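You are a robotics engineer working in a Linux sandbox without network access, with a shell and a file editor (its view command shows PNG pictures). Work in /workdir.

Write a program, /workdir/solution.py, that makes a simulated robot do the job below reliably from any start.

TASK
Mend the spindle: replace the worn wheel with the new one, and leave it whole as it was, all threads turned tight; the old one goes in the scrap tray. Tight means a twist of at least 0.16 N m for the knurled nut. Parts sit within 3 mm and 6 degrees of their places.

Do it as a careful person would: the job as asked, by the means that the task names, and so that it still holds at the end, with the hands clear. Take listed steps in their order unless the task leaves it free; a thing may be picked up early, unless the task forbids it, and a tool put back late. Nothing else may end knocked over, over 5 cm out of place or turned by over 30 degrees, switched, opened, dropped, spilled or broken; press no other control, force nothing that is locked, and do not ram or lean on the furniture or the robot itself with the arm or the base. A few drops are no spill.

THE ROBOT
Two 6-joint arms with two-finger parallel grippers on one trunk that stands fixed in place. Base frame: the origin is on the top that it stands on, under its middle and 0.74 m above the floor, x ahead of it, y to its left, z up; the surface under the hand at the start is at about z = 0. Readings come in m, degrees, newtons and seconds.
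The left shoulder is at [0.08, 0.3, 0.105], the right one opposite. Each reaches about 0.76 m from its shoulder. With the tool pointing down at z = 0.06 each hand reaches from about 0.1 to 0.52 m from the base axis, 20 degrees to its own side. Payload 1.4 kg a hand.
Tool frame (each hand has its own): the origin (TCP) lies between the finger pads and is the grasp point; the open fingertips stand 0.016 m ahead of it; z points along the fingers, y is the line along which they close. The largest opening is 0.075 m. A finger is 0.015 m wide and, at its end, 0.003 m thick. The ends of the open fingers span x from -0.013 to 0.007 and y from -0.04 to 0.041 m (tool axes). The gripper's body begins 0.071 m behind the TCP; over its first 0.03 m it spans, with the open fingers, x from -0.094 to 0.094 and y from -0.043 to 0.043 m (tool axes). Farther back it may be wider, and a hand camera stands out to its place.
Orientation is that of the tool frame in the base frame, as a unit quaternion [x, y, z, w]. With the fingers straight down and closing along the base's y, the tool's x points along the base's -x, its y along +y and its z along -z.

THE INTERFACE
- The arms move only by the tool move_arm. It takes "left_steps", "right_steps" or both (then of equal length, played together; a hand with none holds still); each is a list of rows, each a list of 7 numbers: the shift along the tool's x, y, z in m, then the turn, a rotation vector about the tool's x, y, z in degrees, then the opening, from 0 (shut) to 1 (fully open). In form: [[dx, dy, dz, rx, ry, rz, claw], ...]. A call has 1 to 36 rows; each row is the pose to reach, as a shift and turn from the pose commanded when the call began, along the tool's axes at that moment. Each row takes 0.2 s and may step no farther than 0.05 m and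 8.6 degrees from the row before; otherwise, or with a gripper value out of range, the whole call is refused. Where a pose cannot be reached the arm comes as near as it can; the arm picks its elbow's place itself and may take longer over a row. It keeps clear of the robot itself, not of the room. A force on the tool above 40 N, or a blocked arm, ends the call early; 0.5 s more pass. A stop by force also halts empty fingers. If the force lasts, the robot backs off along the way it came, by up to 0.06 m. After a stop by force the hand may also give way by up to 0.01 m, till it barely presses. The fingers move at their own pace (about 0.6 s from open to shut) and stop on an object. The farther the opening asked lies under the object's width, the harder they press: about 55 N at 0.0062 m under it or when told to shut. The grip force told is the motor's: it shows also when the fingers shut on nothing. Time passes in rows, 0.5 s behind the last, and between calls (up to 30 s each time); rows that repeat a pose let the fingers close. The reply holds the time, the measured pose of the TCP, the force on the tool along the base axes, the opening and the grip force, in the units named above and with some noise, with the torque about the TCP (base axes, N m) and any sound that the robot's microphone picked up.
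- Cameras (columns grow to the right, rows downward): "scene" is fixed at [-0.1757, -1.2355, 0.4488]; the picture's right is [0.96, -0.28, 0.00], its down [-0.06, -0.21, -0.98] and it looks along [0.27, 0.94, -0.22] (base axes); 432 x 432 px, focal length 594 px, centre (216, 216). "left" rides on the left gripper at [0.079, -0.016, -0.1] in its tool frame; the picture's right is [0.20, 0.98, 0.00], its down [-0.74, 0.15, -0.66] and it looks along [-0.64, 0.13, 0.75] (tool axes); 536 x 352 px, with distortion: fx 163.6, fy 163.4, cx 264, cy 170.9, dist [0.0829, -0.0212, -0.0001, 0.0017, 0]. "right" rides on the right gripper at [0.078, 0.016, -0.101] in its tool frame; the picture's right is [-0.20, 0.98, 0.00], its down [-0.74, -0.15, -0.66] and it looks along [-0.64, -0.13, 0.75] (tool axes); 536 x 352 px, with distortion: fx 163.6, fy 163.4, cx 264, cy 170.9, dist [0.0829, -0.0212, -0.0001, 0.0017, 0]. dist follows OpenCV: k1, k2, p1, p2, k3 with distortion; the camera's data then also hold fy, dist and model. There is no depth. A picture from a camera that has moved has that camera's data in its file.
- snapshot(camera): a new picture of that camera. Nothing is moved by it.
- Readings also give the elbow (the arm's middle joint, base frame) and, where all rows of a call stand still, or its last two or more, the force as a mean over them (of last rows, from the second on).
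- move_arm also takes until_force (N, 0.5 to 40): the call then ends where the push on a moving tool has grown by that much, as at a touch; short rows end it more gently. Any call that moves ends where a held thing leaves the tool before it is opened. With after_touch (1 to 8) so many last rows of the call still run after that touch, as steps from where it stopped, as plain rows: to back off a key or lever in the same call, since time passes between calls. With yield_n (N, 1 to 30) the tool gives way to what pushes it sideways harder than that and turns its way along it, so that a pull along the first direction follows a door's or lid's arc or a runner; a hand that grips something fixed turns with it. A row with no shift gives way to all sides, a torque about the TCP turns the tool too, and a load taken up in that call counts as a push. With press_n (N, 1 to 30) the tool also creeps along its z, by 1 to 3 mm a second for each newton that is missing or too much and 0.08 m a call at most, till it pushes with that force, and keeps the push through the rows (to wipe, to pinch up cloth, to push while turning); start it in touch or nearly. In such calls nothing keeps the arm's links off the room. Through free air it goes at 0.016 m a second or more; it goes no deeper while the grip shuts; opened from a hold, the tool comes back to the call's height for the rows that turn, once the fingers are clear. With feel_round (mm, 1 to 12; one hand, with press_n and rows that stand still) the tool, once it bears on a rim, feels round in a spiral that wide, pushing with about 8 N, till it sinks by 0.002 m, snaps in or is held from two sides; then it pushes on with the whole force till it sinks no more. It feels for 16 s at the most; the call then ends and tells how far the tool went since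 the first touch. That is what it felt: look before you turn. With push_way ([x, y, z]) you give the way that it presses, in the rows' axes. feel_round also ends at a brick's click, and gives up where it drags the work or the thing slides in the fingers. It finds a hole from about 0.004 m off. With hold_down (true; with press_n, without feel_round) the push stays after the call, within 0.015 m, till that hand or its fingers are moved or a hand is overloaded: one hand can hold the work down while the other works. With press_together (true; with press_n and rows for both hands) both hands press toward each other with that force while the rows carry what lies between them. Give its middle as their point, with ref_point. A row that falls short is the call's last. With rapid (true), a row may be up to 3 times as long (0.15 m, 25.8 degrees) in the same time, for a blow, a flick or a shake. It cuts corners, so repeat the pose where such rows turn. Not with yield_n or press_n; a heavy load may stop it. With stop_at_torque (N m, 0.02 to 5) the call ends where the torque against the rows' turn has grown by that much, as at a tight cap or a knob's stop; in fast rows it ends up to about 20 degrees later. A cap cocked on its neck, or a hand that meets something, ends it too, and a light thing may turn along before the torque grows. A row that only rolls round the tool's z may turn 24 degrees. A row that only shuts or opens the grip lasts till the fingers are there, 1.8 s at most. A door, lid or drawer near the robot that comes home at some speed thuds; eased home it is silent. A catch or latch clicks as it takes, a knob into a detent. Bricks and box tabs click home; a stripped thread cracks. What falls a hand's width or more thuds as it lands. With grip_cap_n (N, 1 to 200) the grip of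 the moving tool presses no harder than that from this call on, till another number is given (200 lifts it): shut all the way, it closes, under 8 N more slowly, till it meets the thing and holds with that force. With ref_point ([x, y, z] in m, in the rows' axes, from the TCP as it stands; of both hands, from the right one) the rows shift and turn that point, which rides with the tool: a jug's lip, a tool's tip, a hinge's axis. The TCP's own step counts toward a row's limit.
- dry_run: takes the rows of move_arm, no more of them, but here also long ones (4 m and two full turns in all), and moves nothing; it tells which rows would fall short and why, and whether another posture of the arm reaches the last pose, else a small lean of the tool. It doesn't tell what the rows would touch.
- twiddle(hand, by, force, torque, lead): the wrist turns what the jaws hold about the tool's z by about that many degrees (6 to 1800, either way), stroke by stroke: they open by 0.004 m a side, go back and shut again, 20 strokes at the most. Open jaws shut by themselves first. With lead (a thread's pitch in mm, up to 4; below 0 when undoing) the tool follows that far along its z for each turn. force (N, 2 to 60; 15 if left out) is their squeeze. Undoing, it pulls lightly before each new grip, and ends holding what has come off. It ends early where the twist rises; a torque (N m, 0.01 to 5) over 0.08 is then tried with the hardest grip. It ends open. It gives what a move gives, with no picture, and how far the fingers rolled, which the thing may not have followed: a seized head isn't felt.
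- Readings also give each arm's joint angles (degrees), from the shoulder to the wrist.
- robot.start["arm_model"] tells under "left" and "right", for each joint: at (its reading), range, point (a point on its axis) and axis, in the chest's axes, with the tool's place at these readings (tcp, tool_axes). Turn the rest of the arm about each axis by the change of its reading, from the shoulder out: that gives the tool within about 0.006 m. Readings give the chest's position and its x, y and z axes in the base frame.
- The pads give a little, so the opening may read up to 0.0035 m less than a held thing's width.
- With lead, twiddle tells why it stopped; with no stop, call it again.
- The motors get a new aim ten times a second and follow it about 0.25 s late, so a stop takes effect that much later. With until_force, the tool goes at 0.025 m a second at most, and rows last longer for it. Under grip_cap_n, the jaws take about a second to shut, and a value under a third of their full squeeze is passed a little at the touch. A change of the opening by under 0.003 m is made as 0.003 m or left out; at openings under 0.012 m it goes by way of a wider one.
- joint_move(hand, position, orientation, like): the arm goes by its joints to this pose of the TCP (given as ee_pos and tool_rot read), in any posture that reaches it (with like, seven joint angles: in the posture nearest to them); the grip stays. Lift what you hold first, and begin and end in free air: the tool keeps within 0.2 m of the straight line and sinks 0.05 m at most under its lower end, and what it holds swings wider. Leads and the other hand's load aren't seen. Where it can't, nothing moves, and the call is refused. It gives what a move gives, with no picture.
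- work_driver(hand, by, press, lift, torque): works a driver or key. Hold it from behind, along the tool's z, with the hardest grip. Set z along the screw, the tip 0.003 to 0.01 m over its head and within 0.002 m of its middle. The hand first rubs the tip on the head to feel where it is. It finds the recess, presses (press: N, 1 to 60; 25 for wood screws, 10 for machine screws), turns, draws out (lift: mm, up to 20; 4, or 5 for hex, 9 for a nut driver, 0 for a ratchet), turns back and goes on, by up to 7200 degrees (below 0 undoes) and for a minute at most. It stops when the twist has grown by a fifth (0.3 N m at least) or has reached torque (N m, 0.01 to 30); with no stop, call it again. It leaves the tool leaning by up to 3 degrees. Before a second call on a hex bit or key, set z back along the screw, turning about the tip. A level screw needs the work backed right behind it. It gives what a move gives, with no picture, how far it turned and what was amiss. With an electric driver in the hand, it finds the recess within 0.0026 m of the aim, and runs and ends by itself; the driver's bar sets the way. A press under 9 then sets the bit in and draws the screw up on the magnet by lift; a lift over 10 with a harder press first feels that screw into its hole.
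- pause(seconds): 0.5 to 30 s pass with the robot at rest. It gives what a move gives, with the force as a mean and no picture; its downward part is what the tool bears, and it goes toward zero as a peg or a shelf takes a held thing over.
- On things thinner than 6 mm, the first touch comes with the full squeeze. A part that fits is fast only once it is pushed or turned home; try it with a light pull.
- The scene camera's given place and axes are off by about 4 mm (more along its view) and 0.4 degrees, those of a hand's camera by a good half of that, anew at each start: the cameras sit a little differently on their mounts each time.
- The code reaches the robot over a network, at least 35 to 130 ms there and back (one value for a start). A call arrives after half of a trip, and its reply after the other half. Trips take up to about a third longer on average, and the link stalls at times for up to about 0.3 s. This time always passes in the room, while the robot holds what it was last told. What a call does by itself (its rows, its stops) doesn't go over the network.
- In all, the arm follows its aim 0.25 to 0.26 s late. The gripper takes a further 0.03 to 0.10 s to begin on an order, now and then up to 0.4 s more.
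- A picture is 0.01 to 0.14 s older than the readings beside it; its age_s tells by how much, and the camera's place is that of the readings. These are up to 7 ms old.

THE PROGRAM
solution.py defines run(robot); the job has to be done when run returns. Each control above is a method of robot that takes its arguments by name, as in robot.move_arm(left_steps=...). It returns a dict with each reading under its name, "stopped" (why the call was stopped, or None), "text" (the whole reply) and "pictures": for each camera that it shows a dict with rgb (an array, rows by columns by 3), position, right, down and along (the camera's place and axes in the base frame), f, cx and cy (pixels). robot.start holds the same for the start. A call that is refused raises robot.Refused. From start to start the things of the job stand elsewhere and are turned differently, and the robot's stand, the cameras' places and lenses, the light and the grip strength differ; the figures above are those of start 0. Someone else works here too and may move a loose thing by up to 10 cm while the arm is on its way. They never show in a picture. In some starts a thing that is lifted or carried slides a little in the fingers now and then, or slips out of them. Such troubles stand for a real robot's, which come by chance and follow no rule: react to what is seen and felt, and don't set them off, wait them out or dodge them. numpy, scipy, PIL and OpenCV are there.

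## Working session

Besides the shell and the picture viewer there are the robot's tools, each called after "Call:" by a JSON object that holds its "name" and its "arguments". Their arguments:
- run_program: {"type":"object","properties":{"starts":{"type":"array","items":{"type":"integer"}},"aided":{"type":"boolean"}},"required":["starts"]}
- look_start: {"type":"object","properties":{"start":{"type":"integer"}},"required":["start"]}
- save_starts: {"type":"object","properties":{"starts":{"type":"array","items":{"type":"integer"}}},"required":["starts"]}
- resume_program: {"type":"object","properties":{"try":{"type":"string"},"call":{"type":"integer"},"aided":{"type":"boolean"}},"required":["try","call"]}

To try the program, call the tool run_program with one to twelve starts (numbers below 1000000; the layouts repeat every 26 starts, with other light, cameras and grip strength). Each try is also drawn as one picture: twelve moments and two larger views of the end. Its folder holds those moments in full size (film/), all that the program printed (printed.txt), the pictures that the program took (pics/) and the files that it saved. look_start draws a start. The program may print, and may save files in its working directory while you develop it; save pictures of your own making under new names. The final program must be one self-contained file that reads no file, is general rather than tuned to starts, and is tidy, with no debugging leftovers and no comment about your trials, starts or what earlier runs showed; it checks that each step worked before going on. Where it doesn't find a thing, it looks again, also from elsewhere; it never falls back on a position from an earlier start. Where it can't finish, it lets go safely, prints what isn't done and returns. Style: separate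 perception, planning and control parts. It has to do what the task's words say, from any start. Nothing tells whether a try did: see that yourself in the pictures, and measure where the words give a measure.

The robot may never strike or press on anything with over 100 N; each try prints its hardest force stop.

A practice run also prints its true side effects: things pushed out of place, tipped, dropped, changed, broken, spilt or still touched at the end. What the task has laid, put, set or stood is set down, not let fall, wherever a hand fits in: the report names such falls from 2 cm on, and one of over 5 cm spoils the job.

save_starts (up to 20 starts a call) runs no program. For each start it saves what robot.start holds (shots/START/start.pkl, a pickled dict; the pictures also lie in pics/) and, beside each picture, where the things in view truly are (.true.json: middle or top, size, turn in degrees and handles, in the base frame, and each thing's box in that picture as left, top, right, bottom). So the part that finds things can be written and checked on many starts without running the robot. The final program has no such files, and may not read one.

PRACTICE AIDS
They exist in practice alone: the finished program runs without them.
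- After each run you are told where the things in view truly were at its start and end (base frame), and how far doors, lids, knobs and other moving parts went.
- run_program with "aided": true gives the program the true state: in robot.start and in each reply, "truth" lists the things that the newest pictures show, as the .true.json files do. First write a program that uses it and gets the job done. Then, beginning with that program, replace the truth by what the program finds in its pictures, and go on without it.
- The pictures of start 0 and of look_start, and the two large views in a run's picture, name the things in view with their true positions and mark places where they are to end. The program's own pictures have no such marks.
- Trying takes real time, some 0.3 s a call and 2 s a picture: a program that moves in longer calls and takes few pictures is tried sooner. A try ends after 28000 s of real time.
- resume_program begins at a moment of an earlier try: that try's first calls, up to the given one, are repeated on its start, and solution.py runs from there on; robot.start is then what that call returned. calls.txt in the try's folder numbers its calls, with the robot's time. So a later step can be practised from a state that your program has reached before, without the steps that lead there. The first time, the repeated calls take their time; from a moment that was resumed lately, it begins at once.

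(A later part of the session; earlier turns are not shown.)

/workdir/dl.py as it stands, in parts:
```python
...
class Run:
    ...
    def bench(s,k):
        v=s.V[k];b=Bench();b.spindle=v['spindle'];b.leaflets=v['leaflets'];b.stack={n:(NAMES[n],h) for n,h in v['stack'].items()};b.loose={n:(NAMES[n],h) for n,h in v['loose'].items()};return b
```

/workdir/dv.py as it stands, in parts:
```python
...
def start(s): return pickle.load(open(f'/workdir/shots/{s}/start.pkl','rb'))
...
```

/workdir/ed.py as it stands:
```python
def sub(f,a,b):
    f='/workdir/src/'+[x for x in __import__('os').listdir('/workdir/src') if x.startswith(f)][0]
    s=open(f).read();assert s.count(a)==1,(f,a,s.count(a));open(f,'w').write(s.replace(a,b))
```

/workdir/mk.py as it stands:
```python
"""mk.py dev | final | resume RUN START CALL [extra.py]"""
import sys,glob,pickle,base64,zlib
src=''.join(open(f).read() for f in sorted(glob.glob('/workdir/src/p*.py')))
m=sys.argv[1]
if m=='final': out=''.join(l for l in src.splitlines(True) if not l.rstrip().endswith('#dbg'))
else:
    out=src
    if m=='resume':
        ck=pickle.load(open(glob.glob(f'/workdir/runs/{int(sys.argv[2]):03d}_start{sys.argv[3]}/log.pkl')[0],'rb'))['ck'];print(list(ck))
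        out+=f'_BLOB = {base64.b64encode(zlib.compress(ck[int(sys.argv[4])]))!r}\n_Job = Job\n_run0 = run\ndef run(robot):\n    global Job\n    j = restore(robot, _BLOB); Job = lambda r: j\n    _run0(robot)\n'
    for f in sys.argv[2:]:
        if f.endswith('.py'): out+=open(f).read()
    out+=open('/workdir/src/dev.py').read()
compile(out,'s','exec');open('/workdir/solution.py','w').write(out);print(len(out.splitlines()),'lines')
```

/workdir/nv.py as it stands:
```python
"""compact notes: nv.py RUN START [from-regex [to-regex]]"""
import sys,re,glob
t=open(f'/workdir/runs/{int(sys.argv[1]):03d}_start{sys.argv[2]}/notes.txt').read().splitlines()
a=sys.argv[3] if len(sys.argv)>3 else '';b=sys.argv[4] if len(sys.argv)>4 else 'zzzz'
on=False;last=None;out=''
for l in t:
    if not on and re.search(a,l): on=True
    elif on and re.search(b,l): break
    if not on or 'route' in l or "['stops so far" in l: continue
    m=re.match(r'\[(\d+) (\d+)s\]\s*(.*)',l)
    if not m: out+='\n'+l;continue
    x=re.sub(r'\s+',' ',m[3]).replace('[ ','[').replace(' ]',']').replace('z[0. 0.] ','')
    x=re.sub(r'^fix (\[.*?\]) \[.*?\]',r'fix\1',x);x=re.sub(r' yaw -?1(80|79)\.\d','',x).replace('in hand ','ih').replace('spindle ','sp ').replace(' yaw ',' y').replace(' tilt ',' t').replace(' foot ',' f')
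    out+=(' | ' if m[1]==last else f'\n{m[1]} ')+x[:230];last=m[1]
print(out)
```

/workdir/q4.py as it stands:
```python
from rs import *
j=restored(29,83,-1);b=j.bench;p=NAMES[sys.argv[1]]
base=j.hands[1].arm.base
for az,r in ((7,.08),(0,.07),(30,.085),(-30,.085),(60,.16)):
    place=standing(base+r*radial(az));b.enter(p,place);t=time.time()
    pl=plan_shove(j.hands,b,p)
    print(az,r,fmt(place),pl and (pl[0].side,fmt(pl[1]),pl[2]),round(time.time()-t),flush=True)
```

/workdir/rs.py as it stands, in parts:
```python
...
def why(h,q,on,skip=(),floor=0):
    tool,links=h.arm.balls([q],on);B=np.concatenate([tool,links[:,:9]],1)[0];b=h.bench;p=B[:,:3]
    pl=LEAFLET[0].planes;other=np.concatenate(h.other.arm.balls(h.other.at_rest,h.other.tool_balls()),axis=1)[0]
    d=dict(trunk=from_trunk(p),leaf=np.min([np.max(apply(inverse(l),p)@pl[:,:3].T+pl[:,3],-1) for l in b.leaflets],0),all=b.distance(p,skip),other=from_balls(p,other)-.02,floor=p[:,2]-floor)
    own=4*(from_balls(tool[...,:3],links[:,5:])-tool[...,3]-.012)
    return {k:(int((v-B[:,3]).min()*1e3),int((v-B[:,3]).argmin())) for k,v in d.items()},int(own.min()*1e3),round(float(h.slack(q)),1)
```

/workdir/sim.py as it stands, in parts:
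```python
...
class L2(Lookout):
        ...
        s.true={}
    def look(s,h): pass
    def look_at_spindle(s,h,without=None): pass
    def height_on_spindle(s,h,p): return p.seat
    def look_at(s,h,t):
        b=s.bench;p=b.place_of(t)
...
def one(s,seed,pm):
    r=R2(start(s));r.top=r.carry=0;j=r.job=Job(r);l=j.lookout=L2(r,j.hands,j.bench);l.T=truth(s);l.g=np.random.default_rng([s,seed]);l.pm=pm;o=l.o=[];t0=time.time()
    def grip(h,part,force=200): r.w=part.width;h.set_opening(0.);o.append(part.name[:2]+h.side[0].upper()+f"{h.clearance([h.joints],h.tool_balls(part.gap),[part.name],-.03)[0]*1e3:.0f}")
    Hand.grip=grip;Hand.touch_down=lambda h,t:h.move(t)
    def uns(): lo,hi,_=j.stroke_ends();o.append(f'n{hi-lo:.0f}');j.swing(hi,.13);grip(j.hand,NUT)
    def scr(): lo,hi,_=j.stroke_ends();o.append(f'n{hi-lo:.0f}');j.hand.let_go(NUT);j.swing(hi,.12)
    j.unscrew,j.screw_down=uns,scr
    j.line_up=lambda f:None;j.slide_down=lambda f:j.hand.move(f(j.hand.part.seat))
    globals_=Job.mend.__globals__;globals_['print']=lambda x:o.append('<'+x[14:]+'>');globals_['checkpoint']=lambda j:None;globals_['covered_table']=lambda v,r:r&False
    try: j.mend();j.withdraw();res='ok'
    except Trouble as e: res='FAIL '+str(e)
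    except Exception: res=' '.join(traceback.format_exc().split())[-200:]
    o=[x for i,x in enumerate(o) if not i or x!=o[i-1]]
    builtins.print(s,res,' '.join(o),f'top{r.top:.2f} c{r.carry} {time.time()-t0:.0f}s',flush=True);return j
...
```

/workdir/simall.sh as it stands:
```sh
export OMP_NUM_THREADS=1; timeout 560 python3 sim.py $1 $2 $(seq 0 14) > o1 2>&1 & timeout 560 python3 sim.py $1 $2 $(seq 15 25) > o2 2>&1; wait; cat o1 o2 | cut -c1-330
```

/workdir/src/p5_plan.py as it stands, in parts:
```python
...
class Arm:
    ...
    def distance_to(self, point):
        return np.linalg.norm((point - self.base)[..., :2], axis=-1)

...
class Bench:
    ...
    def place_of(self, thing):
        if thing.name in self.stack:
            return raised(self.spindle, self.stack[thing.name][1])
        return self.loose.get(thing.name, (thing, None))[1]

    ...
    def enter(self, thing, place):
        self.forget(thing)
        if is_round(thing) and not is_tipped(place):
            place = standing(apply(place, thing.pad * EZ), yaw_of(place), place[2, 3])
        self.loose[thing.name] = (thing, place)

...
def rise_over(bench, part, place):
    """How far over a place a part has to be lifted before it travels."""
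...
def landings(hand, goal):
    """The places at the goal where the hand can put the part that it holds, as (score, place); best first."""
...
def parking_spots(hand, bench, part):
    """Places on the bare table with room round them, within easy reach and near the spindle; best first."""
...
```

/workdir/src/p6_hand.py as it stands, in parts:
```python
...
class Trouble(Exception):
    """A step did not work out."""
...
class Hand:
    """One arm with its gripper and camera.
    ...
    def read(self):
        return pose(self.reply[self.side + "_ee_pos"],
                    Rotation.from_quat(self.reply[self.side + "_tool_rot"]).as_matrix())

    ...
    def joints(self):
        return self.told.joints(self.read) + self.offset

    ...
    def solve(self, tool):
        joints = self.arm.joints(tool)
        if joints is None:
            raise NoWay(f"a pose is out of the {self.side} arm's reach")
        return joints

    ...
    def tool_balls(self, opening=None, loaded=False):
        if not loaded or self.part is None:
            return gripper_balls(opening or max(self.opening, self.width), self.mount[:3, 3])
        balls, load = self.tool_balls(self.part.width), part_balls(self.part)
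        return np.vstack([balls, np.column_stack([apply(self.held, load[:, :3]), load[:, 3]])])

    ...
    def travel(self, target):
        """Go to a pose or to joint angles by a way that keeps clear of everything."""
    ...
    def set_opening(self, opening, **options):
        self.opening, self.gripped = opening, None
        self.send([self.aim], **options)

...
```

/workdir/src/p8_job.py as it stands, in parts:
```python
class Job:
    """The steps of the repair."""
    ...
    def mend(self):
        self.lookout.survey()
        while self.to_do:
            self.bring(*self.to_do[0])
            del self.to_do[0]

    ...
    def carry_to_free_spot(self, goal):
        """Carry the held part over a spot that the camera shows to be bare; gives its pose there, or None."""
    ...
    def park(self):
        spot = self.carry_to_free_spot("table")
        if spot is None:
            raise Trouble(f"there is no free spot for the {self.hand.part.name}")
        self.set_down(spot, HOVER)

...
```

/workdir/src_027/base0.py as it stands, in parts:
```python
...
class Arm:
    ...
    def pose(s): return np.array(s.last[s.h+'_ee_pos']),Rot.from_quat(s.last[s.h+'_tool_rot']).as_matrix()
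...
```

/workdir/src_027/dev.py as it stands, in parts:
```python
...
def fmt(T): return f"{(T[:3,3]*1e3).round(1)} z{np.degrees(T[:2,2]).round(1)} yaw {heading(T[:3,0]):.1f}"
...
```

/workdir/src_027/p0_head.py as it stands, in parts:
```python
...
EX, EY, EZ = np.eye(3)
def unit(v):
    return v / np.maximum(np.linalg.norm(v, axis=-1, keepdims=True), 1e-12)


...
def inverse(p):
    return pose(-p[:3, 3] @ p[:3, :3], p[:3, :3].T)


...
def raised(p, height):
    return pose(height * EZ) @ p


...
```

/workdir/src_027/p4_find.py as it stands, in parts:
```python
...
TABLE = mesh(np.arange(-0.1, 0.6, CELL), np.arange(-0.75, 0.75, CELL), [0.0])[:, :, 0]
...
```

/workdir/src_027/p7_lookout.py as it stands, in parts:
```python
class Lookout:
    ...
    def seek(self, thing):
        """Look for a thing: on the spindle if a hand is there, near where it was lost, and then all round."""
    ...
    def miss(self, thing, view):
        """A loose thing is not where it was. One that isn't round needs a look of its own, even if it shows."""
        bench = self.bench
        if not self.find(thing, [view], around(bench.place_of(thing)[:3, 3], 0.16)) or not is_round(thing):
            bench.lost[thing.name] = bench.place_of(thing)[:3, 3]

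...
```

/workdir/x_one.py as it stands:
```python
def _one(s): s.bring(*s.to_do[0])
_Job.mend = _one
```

View /workdir/v/b.png

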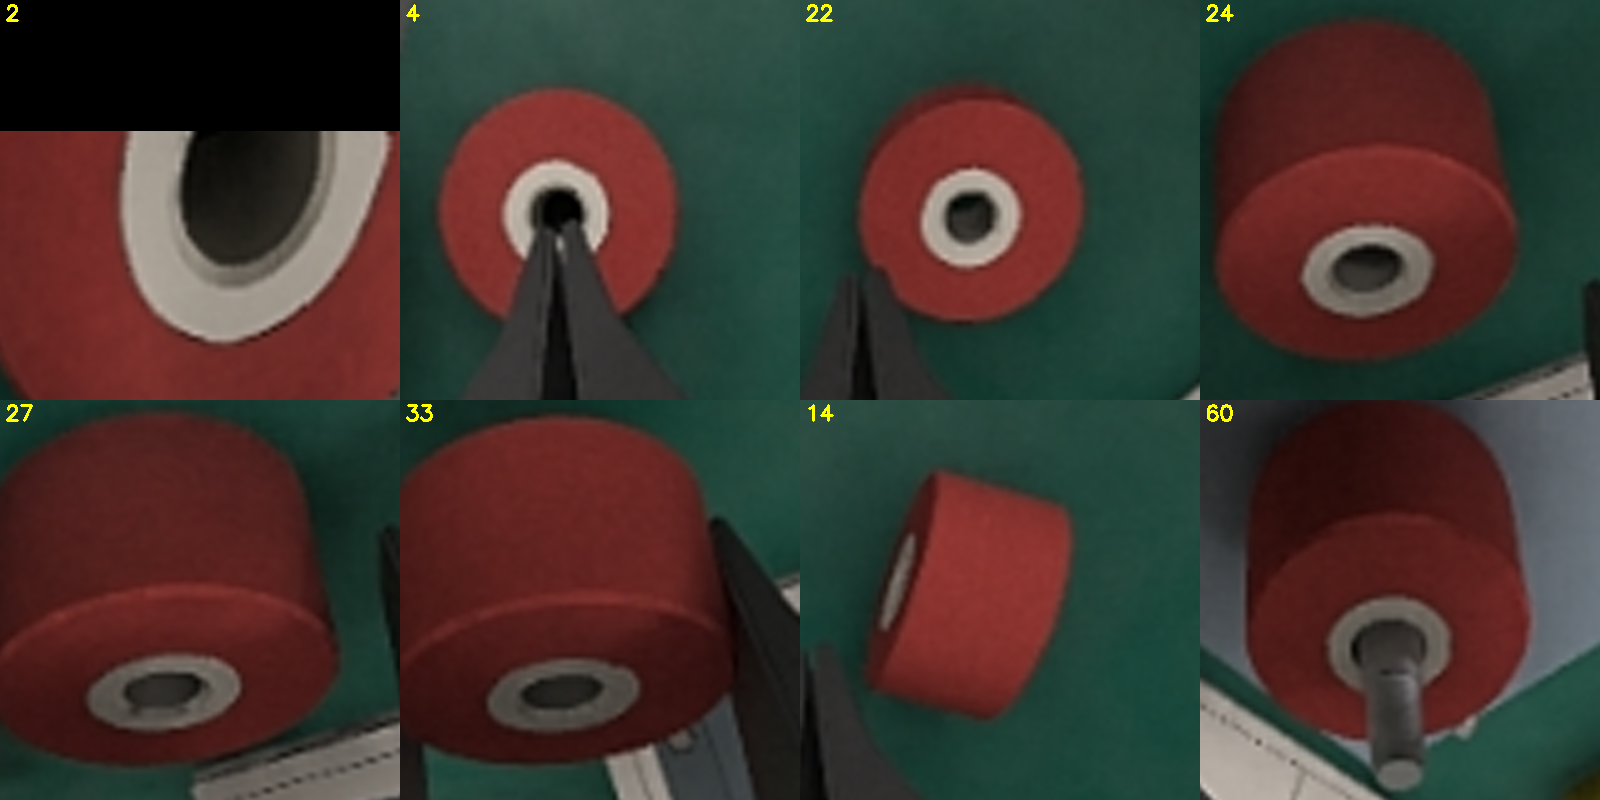

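```bash
cd /workdir && cat > e.py <<'E'
from ed import sub
sub('p5','''        strokes = ((True, top - under * EZ - behind * ahead, behind + 0.024), (False, top - 0.007 * EZ, 0.06))
''','''        strokes = ((True, top - under * EZ - behind * ahead, behind + 0.024),
                   (False, top - 0.007 * EZ - (0 if tipped else 0.45 * part.radius) * ahead, 0.06))
''')
E
python3 e.py; export OMP_NUM_THREADS=1; python3 q4.py "new wheel" > o1 & python3 q4.py nut > o2; wait; cat o1 o2
```

```text
7 0.08 [ 140.9 -290.5    0. ] z[0. 0.] yaw 0.0 ('right', '[ 145.5 -310.7   38. ] z[-15.2  26.3] yaw 120.0', array([0.  , 0.06, 0.  ])) 6
0 0.07 [ 131.5 -300.2    0. ] z[0. 0.] yaw 0.0 None 6
30 0.085 [ 135.1 -257.7    0. ] z[0. 0.] yaw 0.0 ('right', '[ 136.1 -253.2   38. ] z[-23.3  19.5] yaw 140.0', array([ 0.03 , -0.052,  0.   ])) 7
-30 0.085 [ 135.1 -342.7    0. ] z[0. 0.] yaw 0.0 ('right', '[ 127.4 -362.4   38. ] z[ 5.3 29.9] yaw 80.0', array([0.03 , 0.052, 0.   ])) 7
60 0.16 [ 141.5 -161.6    0. ] z[0. 0.] yaw 0.0 ('right', '[ 193.1 -169.7   29. ] z[-15.2  26.3] yaw 120.0', array([-0.071,  0.   ,  0.   ])) 4
7 0.08 [ 140.9 -290.5    0. ] z[0. 0.] yaw 0.0 None 0
0 0.07 [ 131.5 -300.2    0. ] z[0. 0.] yaw 0.0 None 0
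30 0.085 [ 135.1 -257.7    0. ] z[0. 0.] yaw 0.0 None 3
-30 0.085 [ 135.1 -342.7    0. ] z[0. 0.] yaw 0.0 ('right', '[ 133.5 -344.2   19. ] z[ 5.3 29.9] yaw 80.0', array([-0.  , -0.06,  0.  ])) 5
60 0.16 [ 141.5 -161.6    0. ] z[0. 0.] yaw 0.0 ('right', '[ 180.7 -186.1   19.5] z[-23.3  19.5] yaw 140.0', array([-0.0528,  0.0305,  0.    ])) 5
```

```bash
cd /workdir && python3 mk.py resume 29 83 194 x_one.py
```

```text
[24, 46, 154, 173, 194, 207]
2129 lines
```

Call:
{"name": "resume_program", "arguments": {"try": "029_start83", "call": 194, "aided": true}}

```text
start 83: the program ran to its end; ended at 459 s after 59 calls; force stops 0; side effects: none; picture: runs/031_start83/film.png
truly, at the start (base frame, m): new wheel middle [0.192, -0.216, 0.016], turned 87.0 degrees; wheel flange middle [0.2, -0.07, 0.113], turned -90.0 degrees; wheel guard middle [0.2, -0.07, 0.117], turned -90.0 degrees; knurled nut middle [0.2, -0.07, 0.127], turned -90.0 degrees; worn wheel middle [0.2, -0.07, 0.09], turned -90.0 degrees; leaflet middle [0.415, -0.074, 0.133], turned -89.0 degrees; scrap tray middle [0.193, 0.19, 0.015], turned -79.0 degrees; guide pillar middle [0.099, -0.595, 0.053], turned -90.0 degrees; die spring middle [0.245, -0.665, 0.015], turned -90.0 degrees; die bush middle [0.18, -0.65, 0.011], turned -90.0 degrees; guide pillar middle [0.051, -0.595, 0.053], turned -90.0 degrees; punch middle [0.099, -0.64, 0.034], turned -90.0 degrees; tumbler lid middle [0.22, 0.665, 0.011], turned -90.0 degrees; punch middle [0.051, -0.64, 0.034], turned -90.0 degrees
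truly, at the end (base frame, m): new wheel middle [0.2, -0.07, 0.09], turned 116.0 degrees; wheel flange middle [0.093, 0.08, 0.007], turned -50.0 degrees; wheel guard middle [0.317, -0.469, 0.053], turned 171.0 degrees; knurled nut middle [0.437, -0.387, 0.007], turned -127.0 degrees; lid knob middle [0.15, 0.52, 0.01], turned -90.0 degrees; guide pillar middle [0.099, -0.595, 0.053], turned -90.0 degrees; bowl nut middle [0.035, 0.52, 0.014], turned -90.0 degrees; guide pillar middle [0.051, -0.595, 0.053], turned -90.0 degrees; punch middle [0.099, -0.64, 0.034], turned -90.0 degrees; thick washer middle [0.035, 0.585, 0.017], turned -90.0 degrees; die bush middle [0.18, -0.65, 0.011], turned -90.0 degrees; tumbler lid middle [0.22, 0.665, 0.011], turned -90.0 degrees; die spring middle [0.245, -0.665, 0.015], turned -90.0 degrees; coil spring middle [0.035, 0.63, 0.027], turned -90.0 degrees; punch middle [0.051, -0.64, 0.034], turned -90.0 degrees; spring board middle [0.035, 0.625, 0.01], turned -90.0 degrees
Trouble: the new wheel slipped out of the fingers.
The new wheel is on, the nut is tight, the guard is back and the worn wheel lies in the scrap tray.
```

```bash
cd /workdir && python3 nv.py 31 83 | cut -c1-260 | grep -v " in 0\.\| load " | head -40
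```

```text
0 STEP new wheel spindle
2 find new wheel [('[145.6 -290.7 2.6] y-0.0', 1.0, 99, '')] T[0.149, -0.284] f0.0 y87 t0 | look at new wheel [198.7 -203. 9.4] y-0.0 [(0.07, 11)] T[0.149, -0.284] f0.0 y87 t0 | find new wheel [('[145.6 -290.7 2.6] y-0.0', 1.0, 99, '')] T[0.149, -0.284] f0.0 y
4 look at new wheel [140. -290. 1.3] y0.0 [(0.99, 141)] T[0.149, -0.284] f0.0 y87 t0 | SHOVE right [144.7 -345.1 30.3] z[-15.2 26.3] y120.0 [0. 0.071 0.]
10 find new wheel [('[134.8 -235.3 1.3] y0.0', 1.0, 149, '')] T[0.143, -0.23] f0.0 y89 t0
12 look at new wheel [136.1 -236.3 1.7] y0.0 [(1.0, 145)] T[0.143, -0.23] f0.0 y89 t0
15 look at new wheel [136.8 -236.7 1.7] y0.0 [(1.0, 180)] T[0.143, -0.23] f0.0 y89 t0
20 ih[(0.98, 161)] | took right 0.0524 [-8.5 -0.1 21.5] z[28.7 0.1] T[0.143, -0.231] f0.036 y89 t0
22 EXTRA ['stopped in row 19 (right hand): the held thing left the tool; the commanded pose is now the measured one'] | STOP right stopped in row 19 (right hand): the held thing left the tool; the commanded pose is now the measured one 0.0062 0.4
23 resync (0.00020000000000003348, 0.09550009769200933) 0.0 | TROUBLE the new wheel slipped out of the fingers
25 STEP new wheel spindle
27 find new wheel [('[211.2 -384.2 0.2] y-0.0', 1.0, 106, '')] T[0.22, -0.375] f0.0 y-4 t0
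29 look at new wheel [211.6 -384.2 0.8] y-0.0 [(1.0, 164)] T[0.22, -0.375] f0.0 y-4 t0
32 look at new wheel [212.1 -383.8 0.9] y-0.0 [(0.99, 184)] T[0.22, -0.375] f0.0 y-4 t0
36 ih[(0.98, 142)] | took right 0.0526 [5.2 -0.5 23.8] z[-19.5 0.7] T[0.217, -0.374] f0.037 y-4 t1
58 sp 0.99 125 | fix[-0.5 -1.6 0.3] | on sp new wheel 0.99 136 [-0.2 -0.6 74.] z[-0. -0.6] y-0.0 T[0.2, -0.07] f0.074 y116 t0
59 real 105
```

```bash
cd /workdir && python3 - <<'E'
s=open('sim.py').read()
s=s.replace("    def look(s,h): pass\n","    def look(s,h): pass\n    def seek(s,t): s.bench.lost.pop(t.name,None)\n    def miss(s,t,v): s.bench.enter(t,pose(.05*unit(s.way))@s.bench.place_of(t));s.o.append('<shove>')\n")
s=s.replace("    Hand.grip=grip;","    Hand.drag=lambda h,t,w:setattr(l,'way',w)\n    Hand.grip=grip;")
open('sim.py','w').write(s)
E
bash simall.sh 11 0.7 | grep -E "FAIL|<|Error"; cat o1 o2 | wc -l
```

```text
2 ok guR20 mv(gu 0.33,-0.47) n120 nuR17 mv(nu 0.45,-0.26) flR6 mv(fl 0.42,-0.37) woR18 mv(ne 0.23,-0.22) neR21 flR36 nuR20 <ut did not go on the spindle.> nuR32 n120 guR118 top0.15 c280 23s
5 FAIL the flange could not be brought to the spindle guR20 mv(gu 0.35,-0.40) n120 nuR17 flR6 mv(fl 0.41,-0.33) woR18 mv(tr 0.20,0.29) <hand does not get to the tray.> woR16 mv(ne 0.20,-0.29) neR34 <ight arm finds no free way.> top0.15 c234 453s
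19 FAIL the worn wheel could not be brought to the tray guR20 mv(gu 0.28,-0.45) n120 nuR17 flR6 woR18 mv(tr 0.30,0.28) <hand does not get to the tray.> woR32 <hand does not get to the tray.> woR32 <hand does not get to the tray.> woR32 <hand does not get to the tray.> woR32 <hand does not get to the tray.> woR32 <hand does not g
23 ok guR20 n120 nuR17 mv(nu 0.44,-0.35) flR6 mv(fl 0.11,-0.59) woR17 mv(ne 0.15,-0.42) neR23 flR36 nuR20 <ut did not go on the spindle.> nuR32 n120 mv(gu 0.37,-0.60) guR117 top0.15 c293 27s
17
```

```bash
cd /workdir && cat > q5.py <<'E'
import sim,sys
from sim import *
from rs import why
G=Job.mend.__globals__
pl=G['plan_landing']
class Done(BaseException): pass
def spy(hand,start,goal):
    r=pl(hand,start,goal)
    if goal==sys.argv[3] and hand.part.name==sys.argv[4]:
        L=landings(hand,goal)
        builtins.print('landing',hand.side,goal,'real' if hand.other.other is hand else 'twin',r is not None,[(round(s,2),fmt(p)) for s,p in L],fmt(hand.held),start.round())
        if r is None and hand.other.other is hand:
            for s,p in L:
                over=hand.solve(raised(p,rise_over(hand.bench,hand.part,p))@inverse(hand.held));builtins.print(over.round(),why(hand,over,hand.tool_balls(loaded=True)),why(hand,start,hand.tool_balls(loaded=True)))
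            raise Done
    return r
G['plan_landing']=spy
try: one(int(sys.argv[1]),int(sys.argv[2]),.7)
except Done: pass
E
export OMP_NUM_THREADS=1; timeout 200 python3 q5.py 19 11 tray "worn wheel" | cut -c1-400 | tail -8 > o1 & timeout 200 python3 q5.py 2 11 spindle nut | cut -c1-400 | tail -8; wait; cat o1
```

```text
landing right spindle real False [] [ 6.   0.  15.8] z[-38.3   0. ] yaw 180.0 [ -10.   26.   92.   71.   41. -103.]
landing right tray twin True [(np.float64(1.39), '[228.7 221.1   4. ] z[-0. -0.] yaw 70.0'), (np.float64(1.2), '[236.9 197.4   4. ] z[-0. -0.] yaw 70.0'), (np.float64(1.1), '[220.6 244.7   4. ] z[-0. -0.] yaw 70.0')] [ 8.  -0.  22.4] z[-30.4   0. ] yaw -180.0 [ 56. -19. 112.  55.   2.  -3.]
landing right tray real True [(np.float64(1.39), '[228.7 221.1   4. ] z[-0. -0.] yaw 70.0'), (np.float64(1.2), '[236.9 197.4   4. ] z[-0. -0.] yaw 70.0'), (np.float64(1.1), '[220.6 244.7   4. ] z[-0. -0.] yaw 70.0')] [ 8.  -0.  22.4] z[-30.4   0. ] yaw -180.0 [ 56. -19. 112.  55.   2.  -3.]
landing right tray real False [] [ 8.  -0.  22.4] z[-30.4   0. ] yaw -180.0 [71. 46. 53. 49. -1.  1.]
```

```bash
cd /workdir && cat > q6.py <<'E'
import sim,sys
from sim import *
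from rs import why
G=Job.mend.__globals__
class Done(BaseException): pass
tr=Hand.travel
def spy(h,t):
    try: tr(h,t)
    except NoWay as e:
        goal=h.solve(t) if np.ndim(t)==2 else t
        builtins.print(e,[f.name for f in traceback.extract_stack()][-5:],h.part and h.part.name,h.opening,h.width,'\n',h.joints.round(),why(h,h.joints,h.tool_balls(loaded=True)),'\n',goal.round(),why(h,goal,h.tool_balls(loaded=True)),'\n',{k:fmt(v[1]) for k,v in h.bench.loose.items()},fmt(h.bench.leaflets[0]));raise Done
Hand.travel=spy
try: one(int(sys.argv[1]),int(sys.argv[2]),.7)
except Done: pass
E
OMP_NUM_THREADS=1 timeout 300 python3 q6.py 5 11
```

```text
the right arm finds no free way ['take', 'reach', 'shove', 'bring_in', 'spy'] None 0.002 0.07 
 [60. -5. 99. 72. -0.  0.] ({'trunk': (137, 1), 'leaf': (141, 16), 'all': (31, 0), 'other': (240, 17), 'floor': (149, 1)}, 303, 18.1) 
 [ -3. -17. 135.  23.   2.  -3.] ({'trunk': (235, 32), 'leaf': (-13, 3), 'all': (-13, 3), 'other': (445, 32), 'floor': (61, 0)}, 311, 28.2) 
 {'guard': '[ 351.4 -404.2    0. ] z[0. 0.] yaw -97.7', 'nut': '[ 230. -480.    0.] z[0. 0.] yaw -50.0', 'flange': '[ 409.4 -328.8    0. ] z[0. 0.] yaw -29.2', 'tray': '[199.  287.3   0. ] z[0. 0.] yaw -93.0', 'worn wheel': '[197.7 262.4   4. ] z[0. 0.] yaw 80.0'} [316.7 -69.9   0. ] z[0. 0.] yaw 1.0
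```

```bash
cd /workdir && cat > e.py <<'E'
from ed import sub
sub('p8','''        hand.opening = opening
        hand.travel(tool)
''','''        hand.set_opening(opening)
        hand.travel(tool)
''')
sub('p8','''    def park(self):
        spot = self.carry_to_free_spot("table")
''','''    def park(self, goal="table"):
        spot = self.carry_to_free_spot(goal)
''')
sub('p8','''        self.park()
        raise Trouble("this hand does not get to the tray")
''','''        self.park("relay")
        raise Trouble("this hand does not get to the tray")
''')
sub('p8','''            self.park()
            raise Trouble(f"the {part.name} did not go on the spindle")
''','''            self.park("table" if hand is nearest(self.hands, self.bench.spindle[:3, 3])[0] else "relay")
            raise Trouble(f"the {part.name} does not go on the spindle in this grip")
''')
sub('p5','''        places = parking_spots(hand, bench, part)
    for rank''','''        places = parking_spots(hand, bench, part, shared=goal == "relay")
    for rank''')
sub('p5','''def parking_spots(hand, bench, part):
    """Places on the bare table with room round them, within easy reach and near the spindle; best first."""
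''','''def parking_spots(hand, bench, part, shared=False):
    """Places on the bare table with room round them, within easy reach and near the spindle; best first.

    A shared place is one where the other hand can take the part over.
    """
''')
sub('p5','''    score[(room < 0.012)''','''    if shared:
        score -= 2 * np.maximum(hand.other.arm.distance_to(TABLE) - 0.48, 0)
    score[(room < 0.012)''')
sub('p5','''def joint_steps(a, b, step):''','''def nearest(hands, point):
    return sorted(hands, key=lambda hand: hand.arm.distance_to(point))


def joint_steps(a, b, step):''')
sub('p7','''sorted(self.hands, key=lambda hand: hand.arm.distance_to(point))''','''nearest(self.hands, point)''')
E
python3 e.py; export OMP_NUM_THREADS=1; timeout 500 python3 sim.py 11 .7 5 > o1 2>&1 &  timeout 500 python3 sim.py 11 .7 19 | cut -c1-500; wait; cut -c1-500 o1
```

```text
19 ok guR20 mv(gu 0.28,-0.45) n120 nuR17 flR6 woR18 mv(tr 0.30,0.28) <hand does not get to the tray.> woL23 mv(ne 0.04,-0.11) neR23 mv(fl 0.34,-0.37) flR13 mv(nu 0.28,-0.25) nuR32 n120 guR99 top0.15 c270 20s
5 ok guR20 mv(gu 0.35,-0.40) n120 nuR17 flR6 mv(fl 0.41,-0.33) woR18 mv(tr 0.20,0.29) <hand does not get to the tray.> woL22 mv(ne 0.20,-0.29) neR34 <shove> flR17 mv(nu 0.20,-0.45) nuR32 n120 guR67 top0.15 c310 59s
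```

```bash
cd /workdir && python3 mk.py dev && (export OMP_NUM_THREADS=1; nohup sh -c 'for seed in 11 12 13; do for s in $(seq 0 25); do timeout 200 python3 sim.py $seed .7 $s 2>&1 | sed "s/^/$seed: /" ; done; done' > big.txt 2>&1 &) ; echo started
```

```text
2129 lines
started
```

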